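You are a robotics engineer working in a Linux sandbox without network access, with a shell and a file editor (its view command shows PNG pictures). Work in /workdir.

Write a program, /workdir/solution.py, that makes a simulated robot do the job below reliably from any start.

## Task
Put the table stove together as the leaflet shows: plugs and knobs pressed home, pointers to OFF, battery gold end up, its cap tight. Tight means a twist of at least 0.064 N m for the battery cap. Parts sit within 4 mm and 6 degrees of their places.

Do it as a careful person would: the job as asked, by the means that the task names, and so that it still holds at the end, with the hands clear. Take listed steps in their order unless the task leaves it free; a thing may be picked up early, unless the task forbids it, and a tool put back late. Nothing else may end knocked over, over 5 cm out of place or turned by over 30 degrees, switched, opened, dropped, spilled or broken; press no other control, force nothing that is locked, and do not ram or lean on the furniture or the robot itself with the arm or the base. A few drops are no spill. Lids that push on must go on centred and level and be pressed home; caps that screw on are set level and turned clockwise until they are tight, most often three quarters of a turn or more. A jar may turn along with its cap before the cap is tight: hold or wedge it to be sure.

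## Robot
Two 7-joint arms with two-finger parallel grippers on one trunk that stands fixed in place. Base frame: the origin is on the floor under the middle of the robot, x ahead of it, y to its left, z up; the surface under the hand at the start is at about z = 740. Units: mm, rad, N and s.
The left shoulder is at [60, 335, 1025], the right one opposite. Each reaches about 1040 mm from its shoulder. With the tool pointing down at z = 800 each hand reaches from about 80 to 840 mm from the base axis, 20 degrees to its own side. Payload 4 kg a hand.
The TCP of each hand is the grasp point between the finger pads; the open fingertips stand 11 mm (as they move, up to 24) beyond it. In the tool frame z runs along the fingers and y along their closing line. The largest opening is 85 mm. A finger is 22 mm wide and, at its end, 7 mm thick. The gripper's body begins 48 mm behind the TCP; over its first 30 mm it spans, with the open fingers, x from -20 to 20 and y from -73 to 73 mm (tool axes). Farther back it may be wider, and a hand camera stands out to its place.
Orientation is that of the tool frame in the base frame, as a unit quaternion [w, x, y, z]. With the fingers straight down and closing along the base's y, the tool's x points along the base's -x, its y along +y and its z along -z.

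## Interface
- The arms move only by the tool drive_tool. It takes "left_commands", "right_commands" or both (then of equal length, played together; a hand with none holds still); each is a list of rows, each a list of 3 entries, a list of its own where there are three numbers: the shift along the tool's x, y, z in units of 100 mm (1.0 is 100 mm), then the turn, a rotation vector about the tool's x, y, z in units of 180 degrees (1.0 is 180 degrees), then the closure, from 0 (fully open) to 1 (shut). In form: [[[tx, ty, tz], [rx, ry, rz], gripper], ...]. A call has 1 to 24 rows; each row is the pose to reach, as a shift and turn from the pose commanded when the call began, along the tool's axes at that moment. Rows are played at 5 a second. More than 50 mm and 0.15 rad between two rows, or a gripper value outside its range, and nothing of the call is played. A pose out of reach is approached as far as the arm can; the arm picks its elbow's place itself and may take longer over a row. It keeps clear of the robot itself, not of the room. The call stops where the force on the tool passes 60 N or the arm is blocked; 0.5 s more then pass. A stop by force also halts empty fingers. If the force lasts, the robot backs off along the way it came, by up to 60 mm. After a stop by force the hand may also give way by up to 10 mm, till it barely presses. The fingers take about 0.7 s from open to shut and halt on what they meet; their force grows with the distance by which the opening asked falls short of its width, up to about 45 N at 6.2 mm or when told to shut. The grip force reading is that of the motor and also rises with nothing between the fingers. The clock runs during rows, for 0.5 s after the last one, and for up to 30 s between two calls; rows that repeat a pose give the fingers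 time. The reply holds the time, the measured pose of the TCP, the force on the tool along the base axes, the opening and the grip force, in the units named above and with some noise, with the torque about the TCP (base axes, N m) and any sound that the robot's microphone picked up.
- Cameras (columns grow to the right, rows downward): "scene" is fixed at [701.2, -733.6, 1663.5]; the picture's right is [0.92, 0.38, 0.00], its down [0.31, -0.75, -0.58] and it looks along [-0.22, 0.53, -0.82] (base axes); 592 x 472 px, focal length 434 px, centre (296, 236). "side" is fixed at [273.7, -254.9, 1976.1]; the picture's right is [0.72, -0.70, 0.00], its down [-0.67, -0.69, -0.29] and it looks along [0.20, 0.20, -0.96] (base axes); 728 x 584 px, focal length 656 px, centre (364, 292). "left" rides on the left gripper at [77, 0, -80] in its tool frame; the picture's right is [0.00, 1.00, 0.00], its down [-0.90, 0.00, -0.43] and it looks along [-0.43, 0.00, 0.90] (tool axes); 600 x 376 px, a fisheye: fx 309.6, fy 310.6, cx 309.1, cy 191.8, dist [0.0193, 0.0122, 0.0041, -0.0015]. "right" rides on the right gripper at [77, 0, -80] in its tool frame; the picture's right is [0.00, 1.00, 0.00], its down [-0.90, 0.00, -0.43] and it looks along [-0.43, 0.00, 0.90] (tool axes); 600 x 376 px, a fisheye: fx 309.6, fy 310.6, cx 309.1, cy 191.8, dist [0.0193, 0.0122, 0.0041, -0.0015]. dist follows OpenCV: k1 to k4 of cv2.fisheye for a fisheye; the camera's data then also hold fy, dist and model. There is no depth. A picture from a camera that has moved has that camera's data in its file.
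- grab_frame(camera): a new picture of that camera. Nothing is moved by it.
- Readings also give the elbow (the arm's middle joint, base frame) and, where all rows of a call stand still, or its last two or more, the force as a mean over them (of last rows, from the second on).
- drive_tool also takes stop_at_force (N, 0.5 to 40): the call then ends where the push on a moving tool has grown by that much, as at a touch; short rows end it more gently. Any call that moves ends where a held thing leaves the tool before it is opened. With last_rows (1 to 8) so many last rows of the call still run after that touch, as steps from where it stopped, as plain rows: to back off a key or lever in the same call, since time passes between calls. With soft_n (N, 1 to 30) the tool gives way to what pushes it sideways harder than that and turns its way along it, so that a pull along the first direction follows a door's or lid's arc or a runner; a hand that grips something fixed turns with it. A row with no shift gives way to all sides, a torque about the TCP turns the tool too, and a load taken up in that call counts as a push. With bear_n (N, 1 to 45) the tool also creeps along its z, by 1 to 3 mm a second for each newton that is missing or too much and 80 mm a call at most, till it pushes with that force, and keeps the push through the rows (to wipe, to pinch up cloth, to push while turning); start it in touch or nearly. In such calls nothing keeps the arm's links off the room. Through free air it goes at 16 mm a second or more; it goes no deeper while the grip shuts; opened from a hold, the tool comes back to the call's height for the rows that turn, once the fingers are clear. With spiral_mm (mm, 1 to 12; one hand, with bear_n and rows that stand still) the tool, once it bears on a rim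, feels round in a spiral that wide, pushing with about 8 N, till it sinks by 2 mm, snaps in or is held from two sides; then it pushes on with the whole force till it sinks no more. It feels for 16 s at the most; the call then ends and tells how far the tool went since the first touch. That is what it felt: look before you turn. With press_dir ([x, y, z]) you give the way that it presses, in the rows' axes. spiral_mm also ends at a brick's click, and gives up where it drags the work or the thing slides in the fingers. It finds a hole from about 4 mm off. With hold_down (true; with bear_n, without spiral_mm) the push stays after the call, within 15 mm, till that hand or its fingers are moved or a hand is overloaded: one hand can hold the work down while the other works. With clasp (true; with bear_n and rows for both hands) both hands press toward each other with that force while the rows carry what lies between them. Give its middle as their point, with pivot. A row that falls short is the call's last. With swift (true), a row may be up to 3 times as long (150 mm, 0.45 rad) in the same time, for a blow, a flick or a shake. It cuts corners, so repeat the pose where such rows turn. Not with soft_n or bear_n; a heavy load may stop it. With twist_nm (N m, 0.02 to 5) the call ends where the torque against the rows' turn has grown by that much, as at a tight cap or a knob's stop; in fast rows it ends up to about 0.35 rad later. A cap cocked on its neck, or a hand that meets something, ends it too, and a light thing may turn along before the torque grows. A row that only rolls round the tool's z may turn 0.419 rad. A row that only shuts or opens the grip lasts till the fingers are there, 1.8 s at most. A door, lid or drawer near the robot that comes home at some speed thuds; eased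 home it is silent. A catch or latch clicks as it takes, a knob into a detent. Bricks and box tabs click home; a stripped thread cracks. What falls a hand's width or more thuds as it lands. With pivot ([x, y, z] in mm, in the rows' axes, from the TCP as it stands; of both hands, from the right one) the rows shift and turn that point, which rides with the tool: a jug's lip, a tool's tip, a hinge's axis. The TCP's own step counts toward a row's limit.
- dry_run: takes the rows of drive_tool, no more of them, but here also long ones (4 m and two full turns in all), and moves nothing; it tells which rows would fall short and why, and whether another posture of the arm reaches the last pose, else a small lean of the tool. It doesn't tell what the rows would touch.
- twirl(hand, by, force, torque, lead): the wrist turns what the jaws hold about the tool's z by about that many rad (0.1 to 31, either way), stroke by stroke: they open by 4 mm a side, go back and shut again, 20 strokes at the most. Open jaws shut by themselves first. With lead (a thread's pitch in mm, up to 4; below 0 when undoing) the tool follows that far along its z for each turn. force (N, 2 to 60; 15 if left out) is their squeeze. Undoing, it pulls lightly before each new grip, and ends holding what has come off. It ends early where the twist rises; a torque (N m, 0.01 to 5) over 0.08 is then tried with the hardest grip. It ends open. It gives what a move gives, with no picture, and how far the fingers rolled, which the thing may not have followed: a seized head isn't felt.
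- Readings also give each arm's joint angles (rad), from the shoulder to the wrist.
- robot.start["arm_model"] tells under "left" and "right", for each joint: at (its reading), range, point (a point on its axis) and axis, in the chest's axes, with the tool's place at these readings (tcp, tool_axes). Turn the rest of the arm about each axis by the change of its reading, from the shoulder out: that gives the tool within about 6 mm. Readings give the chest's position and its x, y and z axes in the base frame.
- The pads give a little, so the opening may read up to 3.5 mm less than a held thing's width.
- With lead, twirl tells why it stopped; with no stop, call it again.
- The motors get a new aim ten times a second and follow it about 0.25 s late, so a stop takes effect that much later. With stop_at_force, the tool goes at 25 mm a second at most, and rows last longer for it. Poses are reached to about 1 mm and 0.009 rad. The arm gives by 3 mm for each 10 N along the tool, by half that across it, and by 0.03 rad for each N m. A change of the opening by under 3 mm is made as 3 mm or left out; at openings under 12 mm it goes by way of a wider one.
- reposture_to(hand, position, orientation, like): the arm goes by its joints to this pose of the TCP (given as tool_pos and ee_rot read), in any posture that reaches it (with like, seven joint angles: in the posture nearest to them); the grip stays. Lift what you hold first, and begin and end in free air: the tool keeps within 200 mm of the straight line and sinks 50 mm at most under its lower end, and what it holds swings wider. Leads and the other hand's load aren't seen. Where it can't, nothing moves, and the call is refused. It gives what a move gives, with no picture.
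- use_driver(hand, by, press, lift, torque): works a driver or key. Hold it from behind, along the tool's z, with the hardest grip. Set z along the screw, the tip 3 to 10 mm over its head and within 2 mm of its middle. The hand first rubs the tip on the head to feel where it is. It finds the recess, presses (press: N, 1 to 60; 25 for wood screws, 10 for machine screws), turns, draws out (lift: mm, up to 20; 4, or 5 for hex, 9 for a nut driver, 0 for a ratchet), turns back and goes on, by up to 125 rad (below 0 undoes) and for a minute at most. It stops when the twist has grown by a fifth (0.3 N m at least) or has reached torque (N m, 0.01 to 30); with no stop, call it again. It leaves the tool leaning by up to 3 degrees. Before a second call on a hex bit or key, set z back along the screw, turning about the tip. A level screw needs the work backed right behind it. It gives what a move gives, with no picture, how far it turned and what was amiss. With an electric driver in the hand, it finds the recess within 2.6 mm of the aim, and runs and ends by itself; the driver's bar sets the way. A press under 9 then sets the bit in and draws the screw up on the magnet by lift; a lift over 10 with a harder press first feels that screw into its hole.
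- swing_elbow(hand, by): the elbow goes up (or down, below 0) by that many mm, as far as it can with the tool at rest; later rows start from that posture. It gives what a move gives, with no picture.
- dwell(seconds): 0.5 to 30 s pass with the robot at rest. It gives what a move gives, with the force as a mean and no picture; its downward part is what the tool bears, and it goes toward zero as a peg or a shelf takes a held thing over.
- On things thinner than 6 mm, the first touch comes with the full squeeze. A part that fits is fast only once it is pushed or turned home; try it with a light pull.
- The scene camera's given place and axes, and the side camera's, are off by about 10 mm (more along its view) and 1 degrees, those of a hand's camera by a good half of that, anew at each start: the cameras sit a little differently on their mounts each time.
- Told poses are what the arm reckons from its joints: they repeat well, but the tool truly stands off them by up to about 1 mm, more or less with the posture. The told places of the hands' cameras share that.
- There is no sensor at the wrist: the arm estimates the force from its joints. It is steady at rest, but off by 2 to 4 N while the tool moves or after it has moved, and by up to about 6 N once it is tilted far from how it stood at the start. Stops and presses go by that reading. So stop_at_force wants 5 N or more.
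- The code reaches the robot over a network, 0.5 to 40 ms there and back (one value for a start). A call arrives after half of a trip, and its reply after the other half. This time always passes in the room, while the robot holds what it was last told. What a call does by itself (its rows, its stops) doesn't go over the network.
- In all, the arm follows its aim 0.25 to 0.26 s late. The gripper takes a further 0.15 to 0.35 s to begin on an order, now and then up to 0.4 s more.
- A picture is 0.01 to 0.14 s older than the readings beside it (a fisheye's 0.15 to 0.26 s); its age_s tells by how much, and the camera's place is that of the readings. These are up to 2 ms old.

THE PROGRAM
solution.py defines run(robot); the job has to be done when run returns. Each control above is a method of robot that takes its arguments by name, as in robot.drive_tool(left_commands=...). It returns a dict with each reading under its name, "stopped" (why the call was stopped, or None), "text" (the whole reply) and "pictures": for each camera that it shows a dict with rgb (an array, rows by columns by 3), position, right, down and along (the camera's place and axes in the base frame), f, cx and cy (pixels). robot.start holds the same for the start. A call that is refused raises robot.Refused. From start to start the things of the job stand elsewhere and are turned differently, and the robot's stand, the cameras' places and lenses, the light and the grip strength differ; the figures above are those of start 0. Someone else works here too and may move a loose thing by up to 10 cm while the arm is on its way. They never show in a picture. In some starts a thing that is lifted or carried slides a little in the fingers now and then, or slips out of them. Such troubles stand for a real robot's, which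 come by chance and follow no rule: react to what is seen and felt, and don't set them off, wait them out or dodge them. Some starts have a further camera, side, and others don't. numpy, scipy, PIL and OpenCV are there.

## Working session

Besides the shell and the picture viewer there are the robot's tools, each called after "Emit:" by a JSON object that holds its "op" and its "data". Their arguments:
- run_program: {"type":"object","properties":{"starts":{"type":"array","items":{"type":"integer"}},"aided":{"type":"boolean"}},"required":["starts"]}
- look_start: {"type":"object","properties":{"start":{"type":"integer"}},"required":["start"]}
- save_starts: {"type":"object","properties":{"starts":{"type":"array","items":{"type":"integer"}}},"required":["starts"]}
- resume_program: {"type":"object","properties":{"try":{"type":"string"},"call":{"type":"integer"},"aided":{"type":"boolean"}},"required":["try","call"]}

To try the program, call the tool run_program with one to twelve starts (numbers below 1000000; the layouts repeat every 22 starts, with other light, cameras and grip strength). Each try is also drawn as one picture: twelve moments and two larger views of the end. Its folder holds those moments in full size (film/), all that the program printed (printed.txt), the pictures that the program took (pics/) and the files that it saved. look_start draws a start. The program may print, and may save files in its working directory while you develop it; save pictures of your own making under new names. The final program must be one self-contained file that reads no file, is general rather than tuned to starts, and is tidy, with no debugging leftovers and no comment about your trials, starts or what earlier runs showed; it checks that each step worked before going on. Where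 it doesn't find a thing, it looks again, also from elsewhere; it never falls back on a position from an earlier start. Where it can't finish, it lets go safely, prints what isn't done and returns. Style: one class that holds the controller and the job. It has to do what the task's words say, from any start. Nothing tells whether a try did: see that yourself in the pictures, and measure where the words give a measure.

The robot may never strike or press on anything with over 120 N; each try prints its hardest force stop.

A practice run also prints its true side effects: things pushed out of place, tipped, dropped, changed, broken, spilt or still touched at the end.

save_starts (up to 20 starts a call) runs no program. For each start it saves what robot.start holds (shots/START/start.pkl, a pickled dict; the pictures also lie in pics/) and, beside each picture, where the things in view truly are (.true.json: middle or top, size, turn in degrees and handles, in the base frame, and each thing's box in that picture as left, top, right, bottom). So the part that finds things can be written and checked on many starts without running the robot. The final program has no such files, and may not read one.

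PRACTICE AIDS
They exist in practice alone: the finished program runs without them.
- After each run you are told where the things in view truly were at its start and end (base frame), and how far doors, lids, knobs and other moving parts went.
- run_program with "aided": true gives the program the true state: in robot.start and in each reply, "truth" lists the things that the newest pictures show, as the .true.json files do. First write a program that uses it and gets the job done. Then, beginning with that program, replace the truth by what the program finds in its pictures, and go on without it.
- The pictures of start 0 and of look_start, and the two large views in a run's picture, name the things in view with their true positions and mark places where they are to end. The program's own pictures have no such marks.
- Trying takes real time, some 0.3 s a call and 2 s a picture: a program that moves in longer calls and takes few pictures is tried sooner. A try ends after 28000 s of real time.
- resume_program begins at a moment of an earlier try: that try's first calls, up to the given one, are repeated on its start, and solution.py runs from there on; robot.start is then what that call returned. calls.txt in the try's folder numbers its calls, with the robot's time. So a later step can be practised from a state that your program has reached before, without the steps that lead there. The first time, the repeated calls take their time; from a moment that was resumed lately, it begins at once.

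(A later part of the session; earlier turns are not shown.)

```bash
cd /workdir; cat src/d_*.py src/e_*.py
```

```text
# ---------------------------------------------------------------- finding things

CELL = 2.0
GRID = np.stack(np.meshgrid(np.arange(140, 1040, CELL), np.arange(-760, 760, CELL), [0.0], indexing="ij"), -1)[:, :, 0]


def thing_at(name, pose, mounted=False, slot=None, score=1.0):
    """slot: for a plug, its place in the block."""
    return Record(name=name, pose=pose, mounted=mounted, slot=slot, score=score)


def outline_in(view, shape, pose):
    return np.vstack(shape(seen_from(view, pose)))


def unsigned(shape):
    """The same outline for any background."""
    return lambda eye: [piece * np.repeat([1, 1, 0], 3) for piece in shape(eye)]


def agreement(view, shape, pose):
    """The share of an outline that the picture bears out; what is hidden beyond half of it counts against it."""
    found = match(view, moved(outline_in(view, shape, pose), pose), 2)
    hits = (found.weight * np.exp(-0.5 * (found.offset / 0.9) ** 2)).sum()
    return hits / max(found.visible.sum(), 0.5 * len(found.visible))


def fit(view, shape, pose, free=(0, 1), reaches=(6, 3, 2)):
    """Moves the free entries of a pose until the outline lies on the picture's edges."""
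    pose, units = np.array(pose, float), np.diag([1, 1, 1, 0.02])[list(free)]
    for reach in reaches:
        outline = outline_in(view, shape, pose)
        found = match(view, moved(outline, pose), reach)
        pose = pose + solve(lambda x: np.r_[misfit(view, placed(outline[:, :3], pose + x @ units), found), 0.2 * x],
                            np.zeros(len(free)), reach / 3) @ units
    return pose, agreement(view, shape, pose)


def locate(view, shape, pose, with_yaw=False, reaches=(9, 5, 3, 2)):
    """Fits an outline that may be some mm from where it is expected, by its tones and by any edge."""
    both, results = (shape, unsigned(shape)), []
    for by in both:
        fitted, _ = fit(view, by, pose, (0, 1, 3) if with_yaw else (0, 1), reaches)
        results.append((fitted, [agreement(view, judge, fitted) for judge in both]))
    fitted, scores = max(results, key=lambda result: sum(result[1]))
    return fitted, max(scores)


def near_stove(stove, margin):
    return (np.abs(((GRID - stove[:3]) @ about_z(stove[3]))[..., :2]) < STOVE_HALF + margin).all(-1)


def overhead(view, z, stride=1):
    """The view's tones on the grid at height z, and how far each cell can be trusted."""
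    points = (GRID[::stride, ::stride] + z * UP).astype(np.float32)
    pixels, rays = project(view, points), points - view.place
    steepness = rays[..., 2] ** 2 / (rays ** 2).sum(-1)
    return np.log(sample(view.colour, pixels) + 1) @ TONES, (sample(view.free, pixels) > 0.99) * steepness ** 8


def mosaic(views, z, table_tones):
    """Maps of how dark, warm, red and grey the plane at height z looks beside the table."""
    total, weights = 0.0, 1e-6
    for view in views:
        tones, weight = overhead(view, z)
        total, weights = total + (tones - table_tones[view.hand]) * weight[..., None], weights + weight
    light, warm, red = np.moveaxis(total / weights[..., None], -1, 0)
    maps = {"dark": (-light - 1.5 * warm - 0.6) / 0.6, "warm": (warm - 0.2) / 0.3,
            "red": (red - 0.06) / 0.1, "grey": -warm / 0.15}
    return {name: np.clip(values, 0, 1).astype(np.float32) for name, values in maps.items()}


def table_tone(views):
    """The commonest tone beside the middle of the work place."""
    layers = [overhead(view, TABLE, 5) for view in views]
    x, y = GRID[::5, ::5, 0], GRID[::5, ::5, 1]
    table = (np.abs(x - 570) < 270) & (np.abs(np.abs(y) - 450) < 130)
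    return np.median(np.vstack([tones[table & (weight > 0.01)] for tones, weight in layers]), 0)


def peaks(score, count, apart):
    score, cells = score.astype(np.float32), []
    for _ in range(count):
        _, best, _, (column, row) = cv2.minMaxLoc(score)
        if best > 0.08:
            cells.append(GRID[row, column, :2])
        cv2.circle(score, (column, row), int(apart / CELL), 0, -1)
    return cells


def find_rectangle(shade, half, z, yaws):
    """The pose at which a rectangle stands out best in a map, and how well (up to 1)."""
    span = np.arange(-half.sum(), half.sum() + 1, CELL)
    patch = np.stack(np.meshgrid(span, span, indexing="ij"), -1)
    results = []
    for yaw in yaws:
        beyond = (np.abs(patch @ about_z(yaw)[:2, :2]) - half).max(-1)
        inside, outside = (beyond < 0) & (beyond > -14), (beyond > 0) & (beyond < 14)
        score = cv2.filter2D(shade, -1, inside / inside.sum() - outside / outside.sum())
        _, best, _, (column, row) = cv2.minMaxLoc(score)
        results.append((np.r_[GRID[row, column, :2], z, yaw], best))
    return max(results, key=lambda result: result[1])


def calibrate(views, stove):
    """Fits both camera mounts and the stove's pose to the bare stove and the fingers in all views."""
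    def camera(x, i):
        return mounted(views[i], x[:6] if views[i].hand == "left" else x[6:12], x[15 + 3 * i:][:3])

    def pose(x):
        return np.array([x[12], x[13], TOP, x[14] / 100])

    def residuals(x):
        rows = [x[:12] * np.repeat([0.1, 0.5, 0.1, 0.5], 3), 1.5 * x[15:]]
        for i, (outline, on_stove, fingers, on_fingers) in enumerate(sightings):
            view = camera(x, i)
            rows += [misfit(view, placed(outline[:, :3], pose(x)), on_stove),
                     misfit(view, fingers[:, :3] + x[15 + 3 * i:][:3], on_fingers) * (finger_reach > 0)]
        return np.concatenate(rows)

    x = np.r_[np.zeros(12), stove[:2], 100 * stove[3], np.zeros(3 * len(views))]
    for reach, finger_reach in (16, 0), (10, 0), (6, 0), (3, 0), (3, 8), (3, 4), (2, 2), (2, 2):
        sightings = []
        for i in range(len(views)):
            view = camera(x, i)
            outline, fingers = outline_in(view, stove_outline, pose(x)), finger_outline(view)
            on_stove = match(view, moved(outline, pose(x)), reach)
            view.free = np.ones_like(view.free)
            sightings.append((outline, on_stove, fingers, match(view, fingers, max(finger_reach, 1))))
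        x = solve(residuals, x, max(reach, finger_reach) / 3)
    return {"left": x[:6], "right": x[6:12]}, pose(x)


def clearest(views, name, pose, count, share=0.6):
    """The views that show a thing at that pose best."""
    rim = placed(circle(KINDS[name].radius + 4, KINDS[name].height / 2, ANY)[:, :3], pose)
    merits = []
    for view in views:
        ray = view.place - pose[:3]
        merits.append(sample(view.free, project(view, rim)[None]).mean() ** 3 * ray[2] ** 2 / np.linalg.norm(ray) ** 3)
    return [views[i] for i in np.argsort(merits)[::-1][:count] if merits[i] >= share * max(merits)]


def examine(views, name, pose):
    """Fits a thing of unknown yaw near a pose; gives its pose and how well the views agree with it."""
    shape, period, results = KINDS[name].outline, KINDS[name].period, []
    for view in clearest(views, name, pose, 3):
        if period and not results:
            tries = [fit(view, shape, pose + [0, 0, 0, k * period / 18], (0, 1, 3)) for k in range(18)]
            results.append(max(tries, key=lambda result: result[1]))
        else:
            results.append(fit(view, shape, results[0][0] if period else pose, (0, 1, 3) if period else (0, 1)))
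    poses, scores = map(np.array, zip(*results))
    return np.average(poses, 0, scores ** 4 + 1e-9), scores.mean()


def candidates(views, name, maps, allowed):
    """Places on the table that look like the thing, each examined by its outline."""
    colour, inner, outer, _ = KINDS[name].look
    if name == "block":
        poses = [find_rectangle(maps[colour] * allowed, BLOCK_HALF, TABLE, np.arange(0, np.pi, 0.1))[0]]
    else:
        span = np.arange(-(outer // CELL + 5), outer // CELL + 6) * CELL
        radius = np.hypot(*np.meshgrid(span, span))
        band = (radius >= inner) & (radius <= outer)
        beside = ((radius > outer + 2) & (radius < outer + 8)) | ((radius < inner - 2) & (radius > inner - 8))
        score = cv2.filter2D(maps[colour], -1, band / band.sum() - beside / beside.sum())
        poses = [np.r_[xy, TABLE, 0.0] for xy in peaks(score * allowed, 9, outer + 5)]
    found = [examine(views, name, pose) for pose in poses]
    return [thing_at(name, pose, score=score) for pose, score in found]


def overlap(a, b):
    """Whether two things on the table would stand in each other."""
    small, large = sorted((a, b), key=lambda thing: KINDS[thing.name].radius)
    offset, radius = (small.pose - large.pose)[:3] @ about_z(large.pose[3]), KINDS[small.name].radius
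    if large.name == "block":
        return np.linalg.norm(np.maximum(np.abs(offset[:2]) - BLOCK_HALF, 0)) < radius - 3
    radius = BLOCK_HALF[0] if small.name == "block" else radius
    return KINDS[large.name].hole - radius + 3 < np.hypot(*offset[:2]) < KINDS[large.name].radius + radius - 5


def find_things(views, table_tones, names, known, allowed):
    """Looks on the table for one thing for each name given, apart from the things already known."""
    maps, options, wanted, found = {}, [], list(names), []
    for name in dict.fromkeys(names):
        z = 9 * round(KINDS[name].look[3] / 9)
        if z not in maps:
            maps[z] = mosaic(views, TABLE + z, table_tones)
        options += candidates(views, name, maps[z], allowed)
    for option in sorted(options, key=lambda thing: -thing.score - 0.002 * KINDS[thing.name].radius):
        if option.score > 0.5 and option.name in wanted and not any(overlap(option, other) for other in known + found):
            wanted.remove(option.name)
            found.append(option)
    return found


def table_top(grey):
    """The cells of the table, which is warmer in tone than the floor round it."""
    bare = grey < 0.5
    rows = bare[:, np.abs(GRID[0, :, 1]) < 550].mean(1) > 0.3
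    columns = bare[np.abs(GRID[:, 0, 0] - 620) < 280].mean(0) > 0.4
    return cv2.dilate(np.outer(rows, columns).astype(np.uint8), np.ones((9, 9))) > 0


def leaflet_heights(grey, stove):
    """The leaflet leans behind the stove: a ramp that rises from the near edge of its pale sheet."""
    offset = GRID - stove[:3]
    behind = (offset[..., 0] > STOVE_HALF[0] + 70) & (np.abs(offset[..., 1]) < 480)
    pale = ((cv2.blur(grey, (3, 3)) > 0.5) & behind).astype(np.uint8)
    sheet = cv2.morphologyEx(pale, cv2.MORPH_CLOSE, np.ones((1, 15)))
    sheet = cv2.morphologyEx(sheet, cv2.MORPH_OPEN, np.ones((3, 90)))
    return TABLE + np.minimum(2.0 * CELL * np.maximum.accumulate(sheet, 0).cumsum(0), 300)


# ---------------------------------------------------------------- choosing grips

ALL_ROUND = np.arange(24) * np.pi / 12


def cells(points):
    index = np.rint((points[..., :2] - GRID[0, 0, :2]) / CELL).astype(int)
    return np.clip(index[..., 0], 0, GRID.shape[0] - 1), np.clip(index[..., 1], 0, GRID.shape[1] - 1)


def slab(x, y, z, pitch=CELL):
    """Points that fill a box, given by its three ranges."""
    return box_points(*[np.linspace(low, high, int(np.ceil((high - low) / pitch)) + 1) for low, high in (x, y, z)])


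def top_points(name):
    """Points that cover a thing as it is seen from above."""
    shape = KINDS[name]
    if name == "block":
        return slab((-20, 20), (-60, 60), (20, 20), 1.4)
    points = slab((-shape.radius, shape.radius), (-shape.radius, shape.radius), (shape.height, shape.height), 1.4)
    radius = np.hypot(points[:, 0], points[:, 1])
    solid = radius >= shape.hole
    if name == "pan rest":
        prongs = (np.abs(np.abs(points[:, 0]) - np.abs(points[:, 1])) < 4.5) & (radius > 38)
        points[~prongs, 2] = 7
        solid |= prongs
    return points[solid & (radius <= shape.radius)]


def height_map(ground, stove, things):
    """The height of whatever stands within 2 mm of each cell of the grid."""
    heights = np.where(near_stove(stove, 0), TOP, ground).astype(np.float32)
    inlet = placed(slab((25, 85), (-258, -230), (-20, -20), 1.4), stove)
    for points in [inlet] + [placed(top_points(thing.name), thing.pose) for thing in things]:
        np.maximum.at(heights, cells(points), points[:, 2])
    return cv2.dilate(heights, np.ones((3, 3)))


def hand_points(opening):
    """Points on the underside of the fingers, their links, the body, the camera and the forearm."""
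    inner, tip = opening / 2, fingertip(opening)
    half = np.vstack([slab((-11, 11), (inner, inner + 7), (tip, tip), 3),
                      slab((-11, 11), (inner, inner + 14), (tip - 36, tip - 6), 5),
                      slab((-20, 20), (inner, inner + 24), (tip - 36, tip - 36), 5),
                      slab((-20, 20), (0, 66 + opening / 11), (-48, -48), 5),
                      slab((-40, 40), (0, 45), (-70, -70), 6), slab((40, 108), (0, 28), (-64, -64), 6)])
    forearm = [circle(55, z, ANY)[:, :3] for z in range(-110, -320, -40)]
    return np.vstack([half, half * [1, -1, 1], *forearm])


def wrist_from_shoulder(hand, tcp, turn):
    return tcp - 309.5 * tool_axes(turn)[:, 2] - SHOULDER[hand]


def strain(hand, tcp, turn):
    """A cost for nearing the limits of the arm's reach, its wrist or the other arm; infinite beyond them."""
    wrist = wrist_from_shoulder(hand, tcp, turn)
    twist = abs(wrap(turn[0] - heading(wrist)))
    near, far = np.linalg.norm(wrist), np.linalg.norm(wrist + max(TOP + 100 - tcp[2], 0) * UP)
    across = -SIDE[hand] * (wrist + SHOULDER[hand])[1]
    if twist > 2.6 or near < 262 or far > 722 or across > 320 or wrist[0] < min(140 + 0.5 * across, 280):
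        return np.inf
    return 0.05 * twist + max(twist - 2.1, 0) + max(320 - near, far - 670, 0) / 60 + max(across - 100, 0) / 250


def crowding(layers, points, tcp, turn):
    """A cost for how near the hand comes to things, by height maps with ever wider margins."""
    points = points @ tool_axes(turn).T + tcp
    index, cost = cells(points), 0.0
    floor = TOP if points[:, 2].min() > TOP - 2 else TABLE
    for heights, weight in zip(layers, (20.0, 1.5, 0.5)):
        under = heights[index]
        depth = np.where(under > floor, under + 2 - points[:, 2], 0).max()
        cost += weight * (depth > 0) * (1 + depth / 50)
    return cost


def shortfall(heights, points, tcp, turn):
    """How far the hand would have to rise to be clear."""
    points = points @ tool_axes(turn).T + tcp
    return (heights[cells(points)] - points[:, 2]).max()


def with_margins(heights):
    return [heights] + [cv2.dilate(heights, cv2.getStructuringElement(cv2.MORPH_ELLIPSE, (n, n))) for n in (5, 11)]


def grips(name):
    """Ways to hold a part: the lean, and the TCP's place from its foot in axes that head with the camera."""
    shape = KINDS[name]
    holds = {"drip tray": [((0, -71), 0.35), ((0, 71), -0.35)], "pan rest": [((-50, 0), 0.0)]}.get(name, [((0, 0), 0.0)])
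    for pitch in (0, 0.1, -0.1, 0.2, -0.2, 0.3, -0.3, 0.4, -0.4, 0.5, 0.6, 0.7):
        for xy, roll in holds:
            along = tool_axes((0, pitch, roll))[:, 2]
            tips = max(shape.tips, 11 * abs(np.sin(pitch)) - 0.5)
            middle = min(max(shape.height - tips, 0) / 2, 8)
            ahead = np.tan(pitch) * middle + (np.clip((tips - shape.tips) / np.tan(pitch), -7, 7) if pitch else 0)
            offset = np.r_[xy, tips] + [ahead, 0, 0] - along * fingertip(shape.width)
            yield Record(lean=(pitch, roll), width=shape.width, offset=offset, cost=abs(pitch) * (4 + 6 * abs(pitch)))


def stance(grip, foot, bearing):
    """The TCP and turn for a part with its foot at that place."""
    return foot[:3] + about_z(bearing) @ grip.offset, np.array([bearing, *grip.lean])


def bearings(name, yaw):
    """Headings that the camera's side can have on a part, in groups that hold it alike."""
    if name == "knob":
        return [[yaw], [yaw + np.pi]]
    if name == "pan rest":
        return [yaw + np.pi / 4 + np.arange(4) * np.pi / 2]
    return [ALL_ROUND]


def jaws(name):
    """The openings with which a part is approached and let go."""
    width = KINDS[name].width
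    return {"drip tray": (14, 13), "pan rest": (24, 18)}.get(name, (min(width + 14, 85), width + 9))


def best_stance(hand, grip, foot, headings, layers, points, failed=()):
    """The least cost at which a hand holds a part with its foot at that place, and the heading for it."""
    options = []
    for bearing in headings:
        tcp, turn = stance(grip, foot, bearing)
        cost = strain(hand, tcp, turn) + sum(abs(wrap(bearing - other)) < 0.5 for other in failed)
        options.append((cost + crowding(layers, points, tcp, turn) if cost < np.inf else cost, bearing))
    return min(options)


def plan_grip(part, seat, heights, busy_hand, failed):
    """The hand, grip and headings that take a part and set it on its seat with the most room to spare."""
    layers, best = with_margins(heights), Record(cost=np.inf)
    taking, leaving = [hand_points(opening) for opening in jaws(part.name)]
    for grip in grips(part.name):
        for hand in SIDE:
            cost, own = grip.cost + 0.3 * (hand != busy_hand), [other for other in failed if other.hand == hand]
            for here, there in zip(bearings(part.name, part.pose[3]), bearings(part.name, seat[3])):
                if cost >= best.cost:
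                    continue
                take_cost, take = best_stance(hand, grip, part.pose, here, layers, taking, [g.take for g in own])
                leave_cost, leave = best_stance(hand, grip, seat, there, layers, leaving, [g.leave for g in own])
                if cost + take_cost + leave_cost < best.cost:
                    best = Record(hand=hand, lean=grip.lean, offset=grip.offset, take=take, leave=leave,
                                  cost=cost + take_cost + leave_cost, width=grip.width)
    return best
```

```bash
cd /workdir; cat src/g_*.py src/h_*.py
```

```text
# ---------------------------------------------------------------- the robot at work

# Poses of the left hand (x, y, z, heading, lean); the right hand's are their mirror images.
PARK = (330, 580, 1070, -1.57, 0.0)
MEETING = np.array([540.0, 0.0, 990.0])
SURVEY = [(380, 480, 1040, -1.57, 0.25), (680, 480, 1030, -1.57, 0.25), (700, 130, 1020, -0.5, 0.4),
          (520, 110, 1000, 0.9, 0.3), (560, 110, 990, -2.7, 0.25), (370, 150, 1040, -1.57, 0.25)]


class StoveFitter:
    def __init__(self, robot):
        self.robot, self.reading = robot, robot.start
        self.arms = {hand: Record(opening=85.0) for hand in SIDE}
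        for self.hand in SIDE:
            self.take_stock()
        self.levers, self.mounts = {}, {hand: np.zeros(6) for hand in SIDE}
        self.first_views = self.table_tones = self.stove = self.table = self.ground = None
        self.things, self.slots, self.fallen, self.missed = [], PLUGS_IN_BLOCK, set(), []
        self.held, self.snapped = None, False

    # ------------------------------------------------------------ moving the working hand

    @property
    def arm(self):
        return self.arms[self.hand]

    def read(self, name):
        return np.array(self.reading[f"{self.hand}_{name}"], float)

    def measured_axes(self):
        return Rotation.from_quat(np.roll(self.read("ee_rot"), -1)).as_matrix()

    def take_stock(self):
        """Takes the measured pose for the commanded one, which rows are counted from."""
        arm = self.arm
        arm.tcp, arm.axes = self.read("tool_pos"), self.measured_axes()
        arm.fixes, arm.turn_fixes = np.ones(3), 1
        arm.turn = turn_of(arm.axes)
        joint = -SIDE[self.hand] * self.read("joint angles")[6]
        arm.twist = joint + wrap(arm.turn[0] - heading(wrist_from_shoulder(self.hand, arm.tcp, arm.turn)) - joint)

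    def is_at(self, tcp, turn, turned=0.06):
        return np.linalg.norm(self.read("tool_pos") - tcp) < 5 and np.allclose(self.arm.axes, tool_axes(turn), atol=turned)

    def drive(self, rows, **options):
        closure = float(np.clip(1 - self.arm.opening / 85, 0, 1))
        rows = [[(shift / 100).tolist(), (spin / np.pi).tolist(), closure] for shift, spin in rows]
        self.reading = self.robot.drive_tool(**{f"{self.hand}_commands": rows}, **options)
        sounds = self.reading["text"].partition("heard:")[2]
        self.snapped = self.snapped or "snap" in sounds or "click" in sounds

    def stay(self, count, **options):
        self.drive([np.zeros((2, 3))] * count, **options)

    def jaws_to(self, opening):
        self.arm.opening = opening
        self.stay(2)
        return float(self.read("gripper_width"))

    def follow(self, poses, **options):
        """Plays poses (TCP, turn, twist) and keeps track of the commanded pose."""
        arm = self.arm
        for chunk in (poses[i:i + 24] for i in range(0, len(poses), 24)):
            self.drive([((tcp - arm.tcp) @ arm.axes, Rotation.from_matrix(arm.axes.T @ tool_axes(turn)).as_rotvec())
                        for tcp, turn, _ in chunk], **options)
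            arm.tcp, arm.turn, arm.twist = chunk[-1]
            arm.axes, error = tool_axes(arm.turn), self.read("tool_pos") - arm.tcp
            if "out of reach" in self.reading["text"]:
                self.take_stock()
                if not self.is_at(*chunk[-1][:2], turned=0.012):
                    return
            elif self.reading["stopped"] and options and np.hypot(*error[:2]) < 3:
                arm.tcp, arm.fixes[2] = arm.tcp + error * UP, 0
            elif self.reading["stopped"]:
                self.take_stock()
            elif np.linalg.norm(self.read("force")) < 5 and not options:
                if np.linalg.norm(error[arm.fixes > 0]) > 3:
                    arm.fixes, arm.turn_fixes = np.zeros(3), 0
                arm.fixes, arm.turn_fixes = np.minimum(arm.fixes + 1, 6), min(arm.turn_fixes + 1, 20)
                spin = Rotation.from_matrix(arm.axes.T @ self.measured_axes()).as_rotvec()
                arm.tcp = arm.tcp + error / arm.fixes
                arm.axes = arm.axes @ Rotation.from_rotvec(spin / arm.turn_fixes).as_matrix()
            if self.reading["stopped"]:
                return

    def path(self, stops, stride):
        """Poses along straight lines through stops (TCP, turn); the wrist turns the way round that it can."""
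        poses = [(self.arm.tcp, self.arm.turn, self.arm.twist)]
        for tcp, turn in stops:
            tcp0, turn0, twist0 = poses[-1]
            toward0, toward = [heading(wrist_from_shoulder(self.hand, *pose)) for pose in ((tcp0, turn0), (tcp, turn))]
            twist, change = wrap(turn[0] - toward), turn - turn0
            if abs(wrap(change[0])) < 0.01:
                twist = twist0 + wrap(twist - twist0)
            change[0] = twist - twist0 + wrap(toward - toward0)
            change[0] += wrap(turn[0] - turn0[0] - change[0])
            count = int(max(np.linalg.norm(tcp - tcp0) / stride, np.linalg.norm(change) / 0.125)) + 1
            poses += [(tcp0 + (tcp - tcp0) * share, turn0 + change * share, twist0 + (twist - twist0) * share)
                      for share in np.r_[np.arange(1, count + 1) / count, 1]]
        return poses[1:]

    def move(self, *stops, stride=40, settle=0):
        poses = self.path(stops, stride)
        self.follow(poses + poses[-1:] * settle)
        if self.reading["stopped"]:
            raise RuntimeError(f"the {self.hand} hand was stopped: {self.reading['stopped']}")

    def rise(self, by, stride=15):
        self.move((self.arm.tcp + by * UP, self.arm.turn), stride=stride)

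    def lower(self, tcp, stride=2.5, force=6):
        """Goes straight down to a place, or to a touch; tells how far above the place the hand then is."""
        self.follow(self.path([(tcp, self.arm.turn)], stride), stop_at_force=force)
        return self.read("tool_pos")[2] - tcp[2]

    def tallest(self):
        return max([thing.pose[2] + KINDS[thing.name].height for thing in self.things if thing.mounted] + [TOP + 40])

    def travel(self, tcp, turn):
        """Goes to a pose with the hand and its load over everything on the table, and comes to rest."""
        safe, here = self.tallest() + 15 + (self.held.grip.offset[2] if self.held else 25), self.arm.tcp
        stops = [(np.r_[here[:2], safe], self.arm.turn)] if here[2] < safe - 3 else []
        if tcp[2] < safe - 3:
            stops.append((np.r_[tcp[:2], safe], turn))
        self.move(*stops, (tcp, turn), settle=2)

    def go_to_post(self, post):
        x, y, z, bearing, lean = post
        self.travel(np.array([x, y * SIDE[self.hand], z], float), np.array([bearing * SIDE[self.hand], lean, 0]))

    def unwind(self):
        """Brings the arm back if its shoulder or wrist has gone over, where their joints soon run out."""
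        joints = self.read("joint angles")
        if min(joints[[1, 5]]) < 0 or max(np.abs(joints[[0, 4]])) > 2.3:
            self.go_to_post(PARK)
            with suppress(self.robot.Refused):
                self.reading = self.robot.reposture_to(hand=self.hand, position=self.read("tool_pos").tolist(),
                                                       orientation=[0, 0.5 ** 0.5, -SIDE[self.hand] * 0.5 ** 0.5, 0],
                                                       like=[0.0, 0.5, 0.0, 1.5, 0.0, 1.2, 2.3])
            self.take_stock()

    def use(self, hand):
        """Only one hand is over the table at a time."""
        if hand != self.hand:
            self.go_to_post(PARK)
            self.hand = hand
        self.unwind()

    # ------------------------------------------------------------ looking

    def picture(self):
        picture = self.robot.grab_frame(camera=self.hand)["pictures"][self.hand]
        tcp = self.read("tool_pos")
        lever = self.levers.setdefault(self.hand, camera_axes(picture) @ (picture["position"] - tcp))
        return make_view(picture, self.hand, tcp, self.measured_axes(), float(self.read("gripper_width")), lever)

    def corrected(self, view):
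        return mask_fingers(mounted(view, self.mounts[view.hand]))

    def without_stove(self, view):
        return masked(view, [placed(slab(*zip(-STOVE_HALF, STOVE_HALF), (TABLE - TOP, 0), 65), self.stove)])

    def heights(self, *left_out):
        return height_map(self.ground, self.stove, [thing for thing in self.things
                                                    if not any(thing is other for other in left_out)])

    def clear_height(self, tcp, turn):
        """The TCP's height at which the hand is over all that is known there, and over any loose part."""
        heights = np.maximum(with_margins(self.heights())[-1], TOP)
        return tcp[2] + shortfall(heights, hand_points(self.arm.opening), tcp, turn) + 10

    def look_at(self, target, turn, distance):
        """A view of a point from about that far, with the hand clear of everything."""
        axes = tool_axes(turn)
        places = [target - axes @ (CAMERA + [-slant * far, 0, far])
                  for far in np.linspace(distance, 150, 4) for slant in (0.22, 0.35, 0.5, 0.7)]
        tcp = next((place for place in places if strain(self.hand, place, turn) < np.inf), places[0])
        tcp[2] = max(tcp[2], self.clear_height(tcp, turn))
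        if np.hypot(*(tcp - self.arm.tcp)[:2]) < 90 and tcp[2] > self.arm.tcp[2] and np.allclose(axes, self.arm.axes, atol=0.1):
            self.move((np.r_[self.arm.tcp[:2], tcp[2]], turn), (tcp, turn), stride=25, settle=2)
        else:
            self.travel(tcp, turn)
        return self.corrected(self.picture())

    def tour(self, shift=(0, 0, 0, 0, 0)):
        """Views of the whole table from both hands."""
        views = []
        for hand in sorted(SIDE, key=lambda name: name != self.hand):
            self.use(hand)
            self.arm.opening = 85
            for post in SURVEY:
                self.go_to_post(np.add(post, shift))
                views.append(self.picture())
        return views

    def on_stove(self, place):
        return np.r_[placed(place, self.stove), self.stove[3]]

    def stove_is_at(self, pose):
        """Moves the stove, and all that is mounted on it, in the robot's picture of the table."""
        for thing in self.things:
            if thing.mounted:
                place = (thing.pose - self.stove)[:3] @ about_z(self.stove[3])
                thing.pose = np.r_[placed(place, pose), pose[3]]
        self.stove = pose

    def survey(self):
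        self.use("left")
        for shift in (0, 0, 0, 0, 0), (-30, 30, 40, 0.3, 0):
            views = self.tour(shift)
            self.table_tones = {hand: table_tone([view for view in views if view.hand == hand]) for hand in SIDE}
            grey = mosaic(views, TOP, self.table_tones)["grey"]
            stove, score = find_rectangle(grey, STOVE_HALF, TOP, np.arange(-0.45, 0.46, 0.03))
            if score > 0.35:
                break
        else:
            raise RuntimeError("the stove was not found")
        self.mounts, self.stove = calibrate(views, stove)
        self.things = [thing_at(name, self.on_stove([x, y, 0]), mounted=True) for name, x, y in FITTINGS]
        views = self.first_views = [self.corrected(view) for view in views]
        grey = mosaic([self.without_stove(view) for view in views], TABLE, self.table_tones)["grey"]
        self.ground = leaflet_heights(grey, self.stove)
        self.table = table_top(grey) & (self.ground == TABLE)
        self.take_in(views)

    def missing(self, besides=()):
        needed = Counter(["block"] + [step.name for step in LEAFLET])
        return list((needed - Counter(thing.name for thing in self.things) - Counter(besides)).elements())

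    def take_in(self, views):
        """Adds the missing things that these views show on the table, but none that may lie any way up."""
        allowed = self.table & ~near_stove(self.stove, 5)
        loose = [thing for thing in self.things if not thing.mounted]
        names = [name for name in self.missing(self.fallen) if KINDS[name].look]
        self.things += find_things([self.without_stove(view) for view in views], self.table_tones, names, loose, allowed)
        self.fill_block()

    def fill_block(self):
        """Places the plugs that are still in the block by the block's pose."""
        self.things = [thing for thing in self.things if not thing.slot]
        self.things += [thing_at("spark plug", np.r_[placed(slot, block.pose), 0.0], slot=slot)
                        for block in self.loose("block") for slot in self.slots]

    def out_of_block(self, part):
        self.slots, part.slot = [slot for slot in self.slots if slot != part.slot], None

    def loose(self, name):
        return [thing for thing in self.things if thing.name == name and not thing.mounted]

    def mounted_at(self, seat, name):
        return min((thing for thing in self.things if thing.name == name and thing.mounted),
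                   key=lambda thing: np.hypot(*(thing.pose - seat)[:2]))

    def forget(self, *gone):
        self.things = [thing for thing in self.things if not any(thing is other for other in gone)]
        self.fill_block()

    def search(self, name, near):
        """Looks for a thing from above where it was last, then over the whole table."""
        wanted = "block" if name == "spark plug" and self.slots else name
        if near is not None:
            self.take_in([self.look_at(np.r_[near[:2], TABLE], self.arm.turn, 380)])
        for shift in (0, 0, 0, 0, 0), (-30, 40, -30, 0.3, 0):
            if wanted in self.missing():
                views = [self.corrected(view) for view in self.tour(shift)]
                self.forget(*[thing for thing in self.things if thing.pose[2] == TABLE and KINDS[thing.name].look])
                self.take_in(views)
                if wanted == name and name in self.missing():
                    self.rescue(name, views, near)
            if self.loose(name):
                return
        raise LookupError(f"no {name} was found")

    # ------------------------------------------------------------ getting a fallen part back

    def look_round(self, target, far):
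        """Views of a place from three sides, as far as these can be reached."""
        def posts(turn):
            return target - (far * np.array([[-0.1, 0.55, 1], [-0.75, 0, 1], [-0.1, -0.55, 1]]) + CAMERA) @ tool_axes(turn).T

        def cost(hand, turn):
            return sum(min(strain(hand, tcp, turn), 9) for tcp in posts(turn)) + 4 * abs(turn[1] - 0.2) + (hand != self.hand)

        hand, turn = min(((hand, np.array([bearing, lean, 0])) for hand in SIDE for bearing in ALL_ROUND
                          for lean in (-0.2, 0, 0.2, 0.45, 0.7)), key=lambda option: cost(*option))
        self.use(hand)
        self.arm.opening, views = 85, []
        for tcp in posts(turn):
            tcp[2] = max(tcp[2], self.clear_height(tcp, turn))
            if strain(hand, tcp, turn) < np.inf:
                self.travel(tcp, turn)
                views.append(self.corrected(self.picture()))
        return views

    def for_fallen(self, views, name):
        """The views without the known parts of that name. The stove's top is half free: it hides only what is lower."""
        twins = [placed(hull(name), thing.pose) for thing in self.things if thing.name == name]
        tiles = [placed(box_points([x, x + 65], [y, y + 46], [0]), self.stove)
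                 for x in np.arange(-STOVE_HALF[0], STOVE_HALF[0], 65) for y in np.arange(-STOVE_HALF[1], STOVE_HALF[1], 46)]
        return [masked(Record(**{**vars(view), "free": (view.free + masked(view, tiles).free) / 2}), twins)
                for view in views]

    def bounds(self):
        least = self.heights()
        for block in self.loose("block"):
            holes = placed(PLUGS_IN_BLOCK, block.pose)
            least[cells(holes)] = holes[:, 2]
        return cv2.erode(least, np.ones((7, 7))), self.heights()

    def look_closely(self, name, places):
        """How a part lies at the first of these places that clearly shows it, else at the likeliest; or None."""
        best = Record(score=0.5)
        for place in places:
            views = self.for_fallen(self.look_round(place, max(140, 2.6 * KINDS[name].radius)), name)
            if len(views) > 1:
                best = max(best, make_out(views, name, self.bounds(), place), key=lambda part: part.score)
            if best.score > 0.68:
                break
        return best if best.score > 0.5 else None

    def rescue(self, name, views, near):
        """Looks for a part that may lie any way up, and stands it up if it has to."""
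        self.fallen.add(name)
        now, then = self.for_fallen(views, name), self.for_fallen(self.first_views, name)
        part = self.look_closely(name, likely_places(now, then, name, self.bounds(), self.table, near))
        for _ in range(4):
            if part and part.axes[2, 2] < 0.99:
                part = self.look_closely(name, [self.stand_up(part)])
        if part and part.axes[2, 2] >= 0.99:
            self.fallen.remove(name)
            slots = [slot for block in self.loose("block") for slot in PLUGS_IN_BLOCK
                     if name == "spark plug" and np.linalg.norm(placed(slot, block.pose) - part.foot) < 6]
            self.slots = list(dict.fromkeys(slots + self.slots))
            self.fill_block()
            if not slots:
                self.things.insert(0, thing_at(name, np.r_[part.foot, heading(part.axes[:, 0])]))

    def stand_up(self, part):
        """Takes a fallen part and sets it down on a free spot, right side up if it can; tells where it then is."""
        plan = plan_rescue(part, self.heights(), self.missed)
        if plan.cost == np.inf:
            raise RuntimeError(f"the fallen {part.name} is out of reach")
        self.use(plan.hand)
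        self.arm.opening, above = plan.opening, plan.tcp + 25 * plan.away
        self.travel(np.r_[above[:2], max(above[2] + 30, self.clear_height(above, plan.turn))], plan.turn)
        if self.lower(above, stride=5, force=8) < 3:
            self.lower(plan.tcp - UP, stride=4, force=8)
        if not self.is_at(plan.tcp, plan.turn) or abs(self.jaws_to(0) - plan.grip.width) > 3:
            self.missed.append(plan)
            self.free_hand()
            return part.foot + BODIES[part.name].middle * part.axes[:, 2]
        self.bound_for_table(part.name, plan.down)
        self.move((above, plan.turn), stride=8)
        self.rise(self.tallest() - TABLE)
        if plan.handed:
            self.hand_over(part.name, plan.grip)
        spot = self.held.part.pose[:3]
        self.free_hand()
        return spot + BODIES[part.name].middle * UP

    def bound_for_table(self, name, grip):
        """Notes that the working hand holds a part that is to be set down on a free spot."""
        heights = self.heights()
        spot, points = free_spot(self.hand, name, heights, self.table), hand_points(grip.width + 9)
        _, grip.take = best_stance(self.hand, grip, spot, ALL_ROUND, with_margins(heights), points)
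        self.held = Record(part=thing_at(name, np.r_[spot, 0]), grip=grip)

    def hand_over(self, name, grip):
        """The other hand takes the held part by its top, if it can, and is then the working hand."""
        def way_in(tcp, turn):
            return [(tcp + [0, 190 * SIDE[self.hand], 0], turn * [1, 0, 0]), (tcp - 70 * tool_axes(turn)[:, 2], turn)]

        giver, taker = sorted(SIDE, key=lambda hand: hand != self.hand)
        giving, taking = meeting(giver, grip.lean[0])
        by_top, opening, taken = round_grip(name, BODIES[name].cylinders[0][2] - 2, 0), min(grip.width + 16, 85), False
        self.move(*way_in(MEETING, giving), (MEETING, giving), settle=3)
        if not self.is_at(MEETING, giving):
            return
        tcp = self.read("tool_pos") + self.measured_axes() @ tool_axes((0, *grip.lean)).T @ (by_top.offset - grip.offset)
        try:
            self.hand = taker
            self.unwind()
            self.arm.opening = opening
            self.move(*way_in(tcp, taking), settle=3)
            if self.is_at(*way_in(tcp, taking)[1]):
                self.lower(tcp, stride=5, force=10)
                taken = self.is_at(tcp, taking) and abs(self.jaws_to(0) - grip.width) < 3
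        finally:
            self.hand = giver if taken else taker
            self.jaws_to(opening)
            self.move(*way_in(self.arm.tcp, self.arm.turn)[::-1], stride=25)
            self.go_to_post(PARK)
            self.hand = taker if taken else giver
        if taken:
            self.bound_for_table(name, by_top)
        self.move(way_in(self.arm.tcp, self.arm.turn)[0])
```

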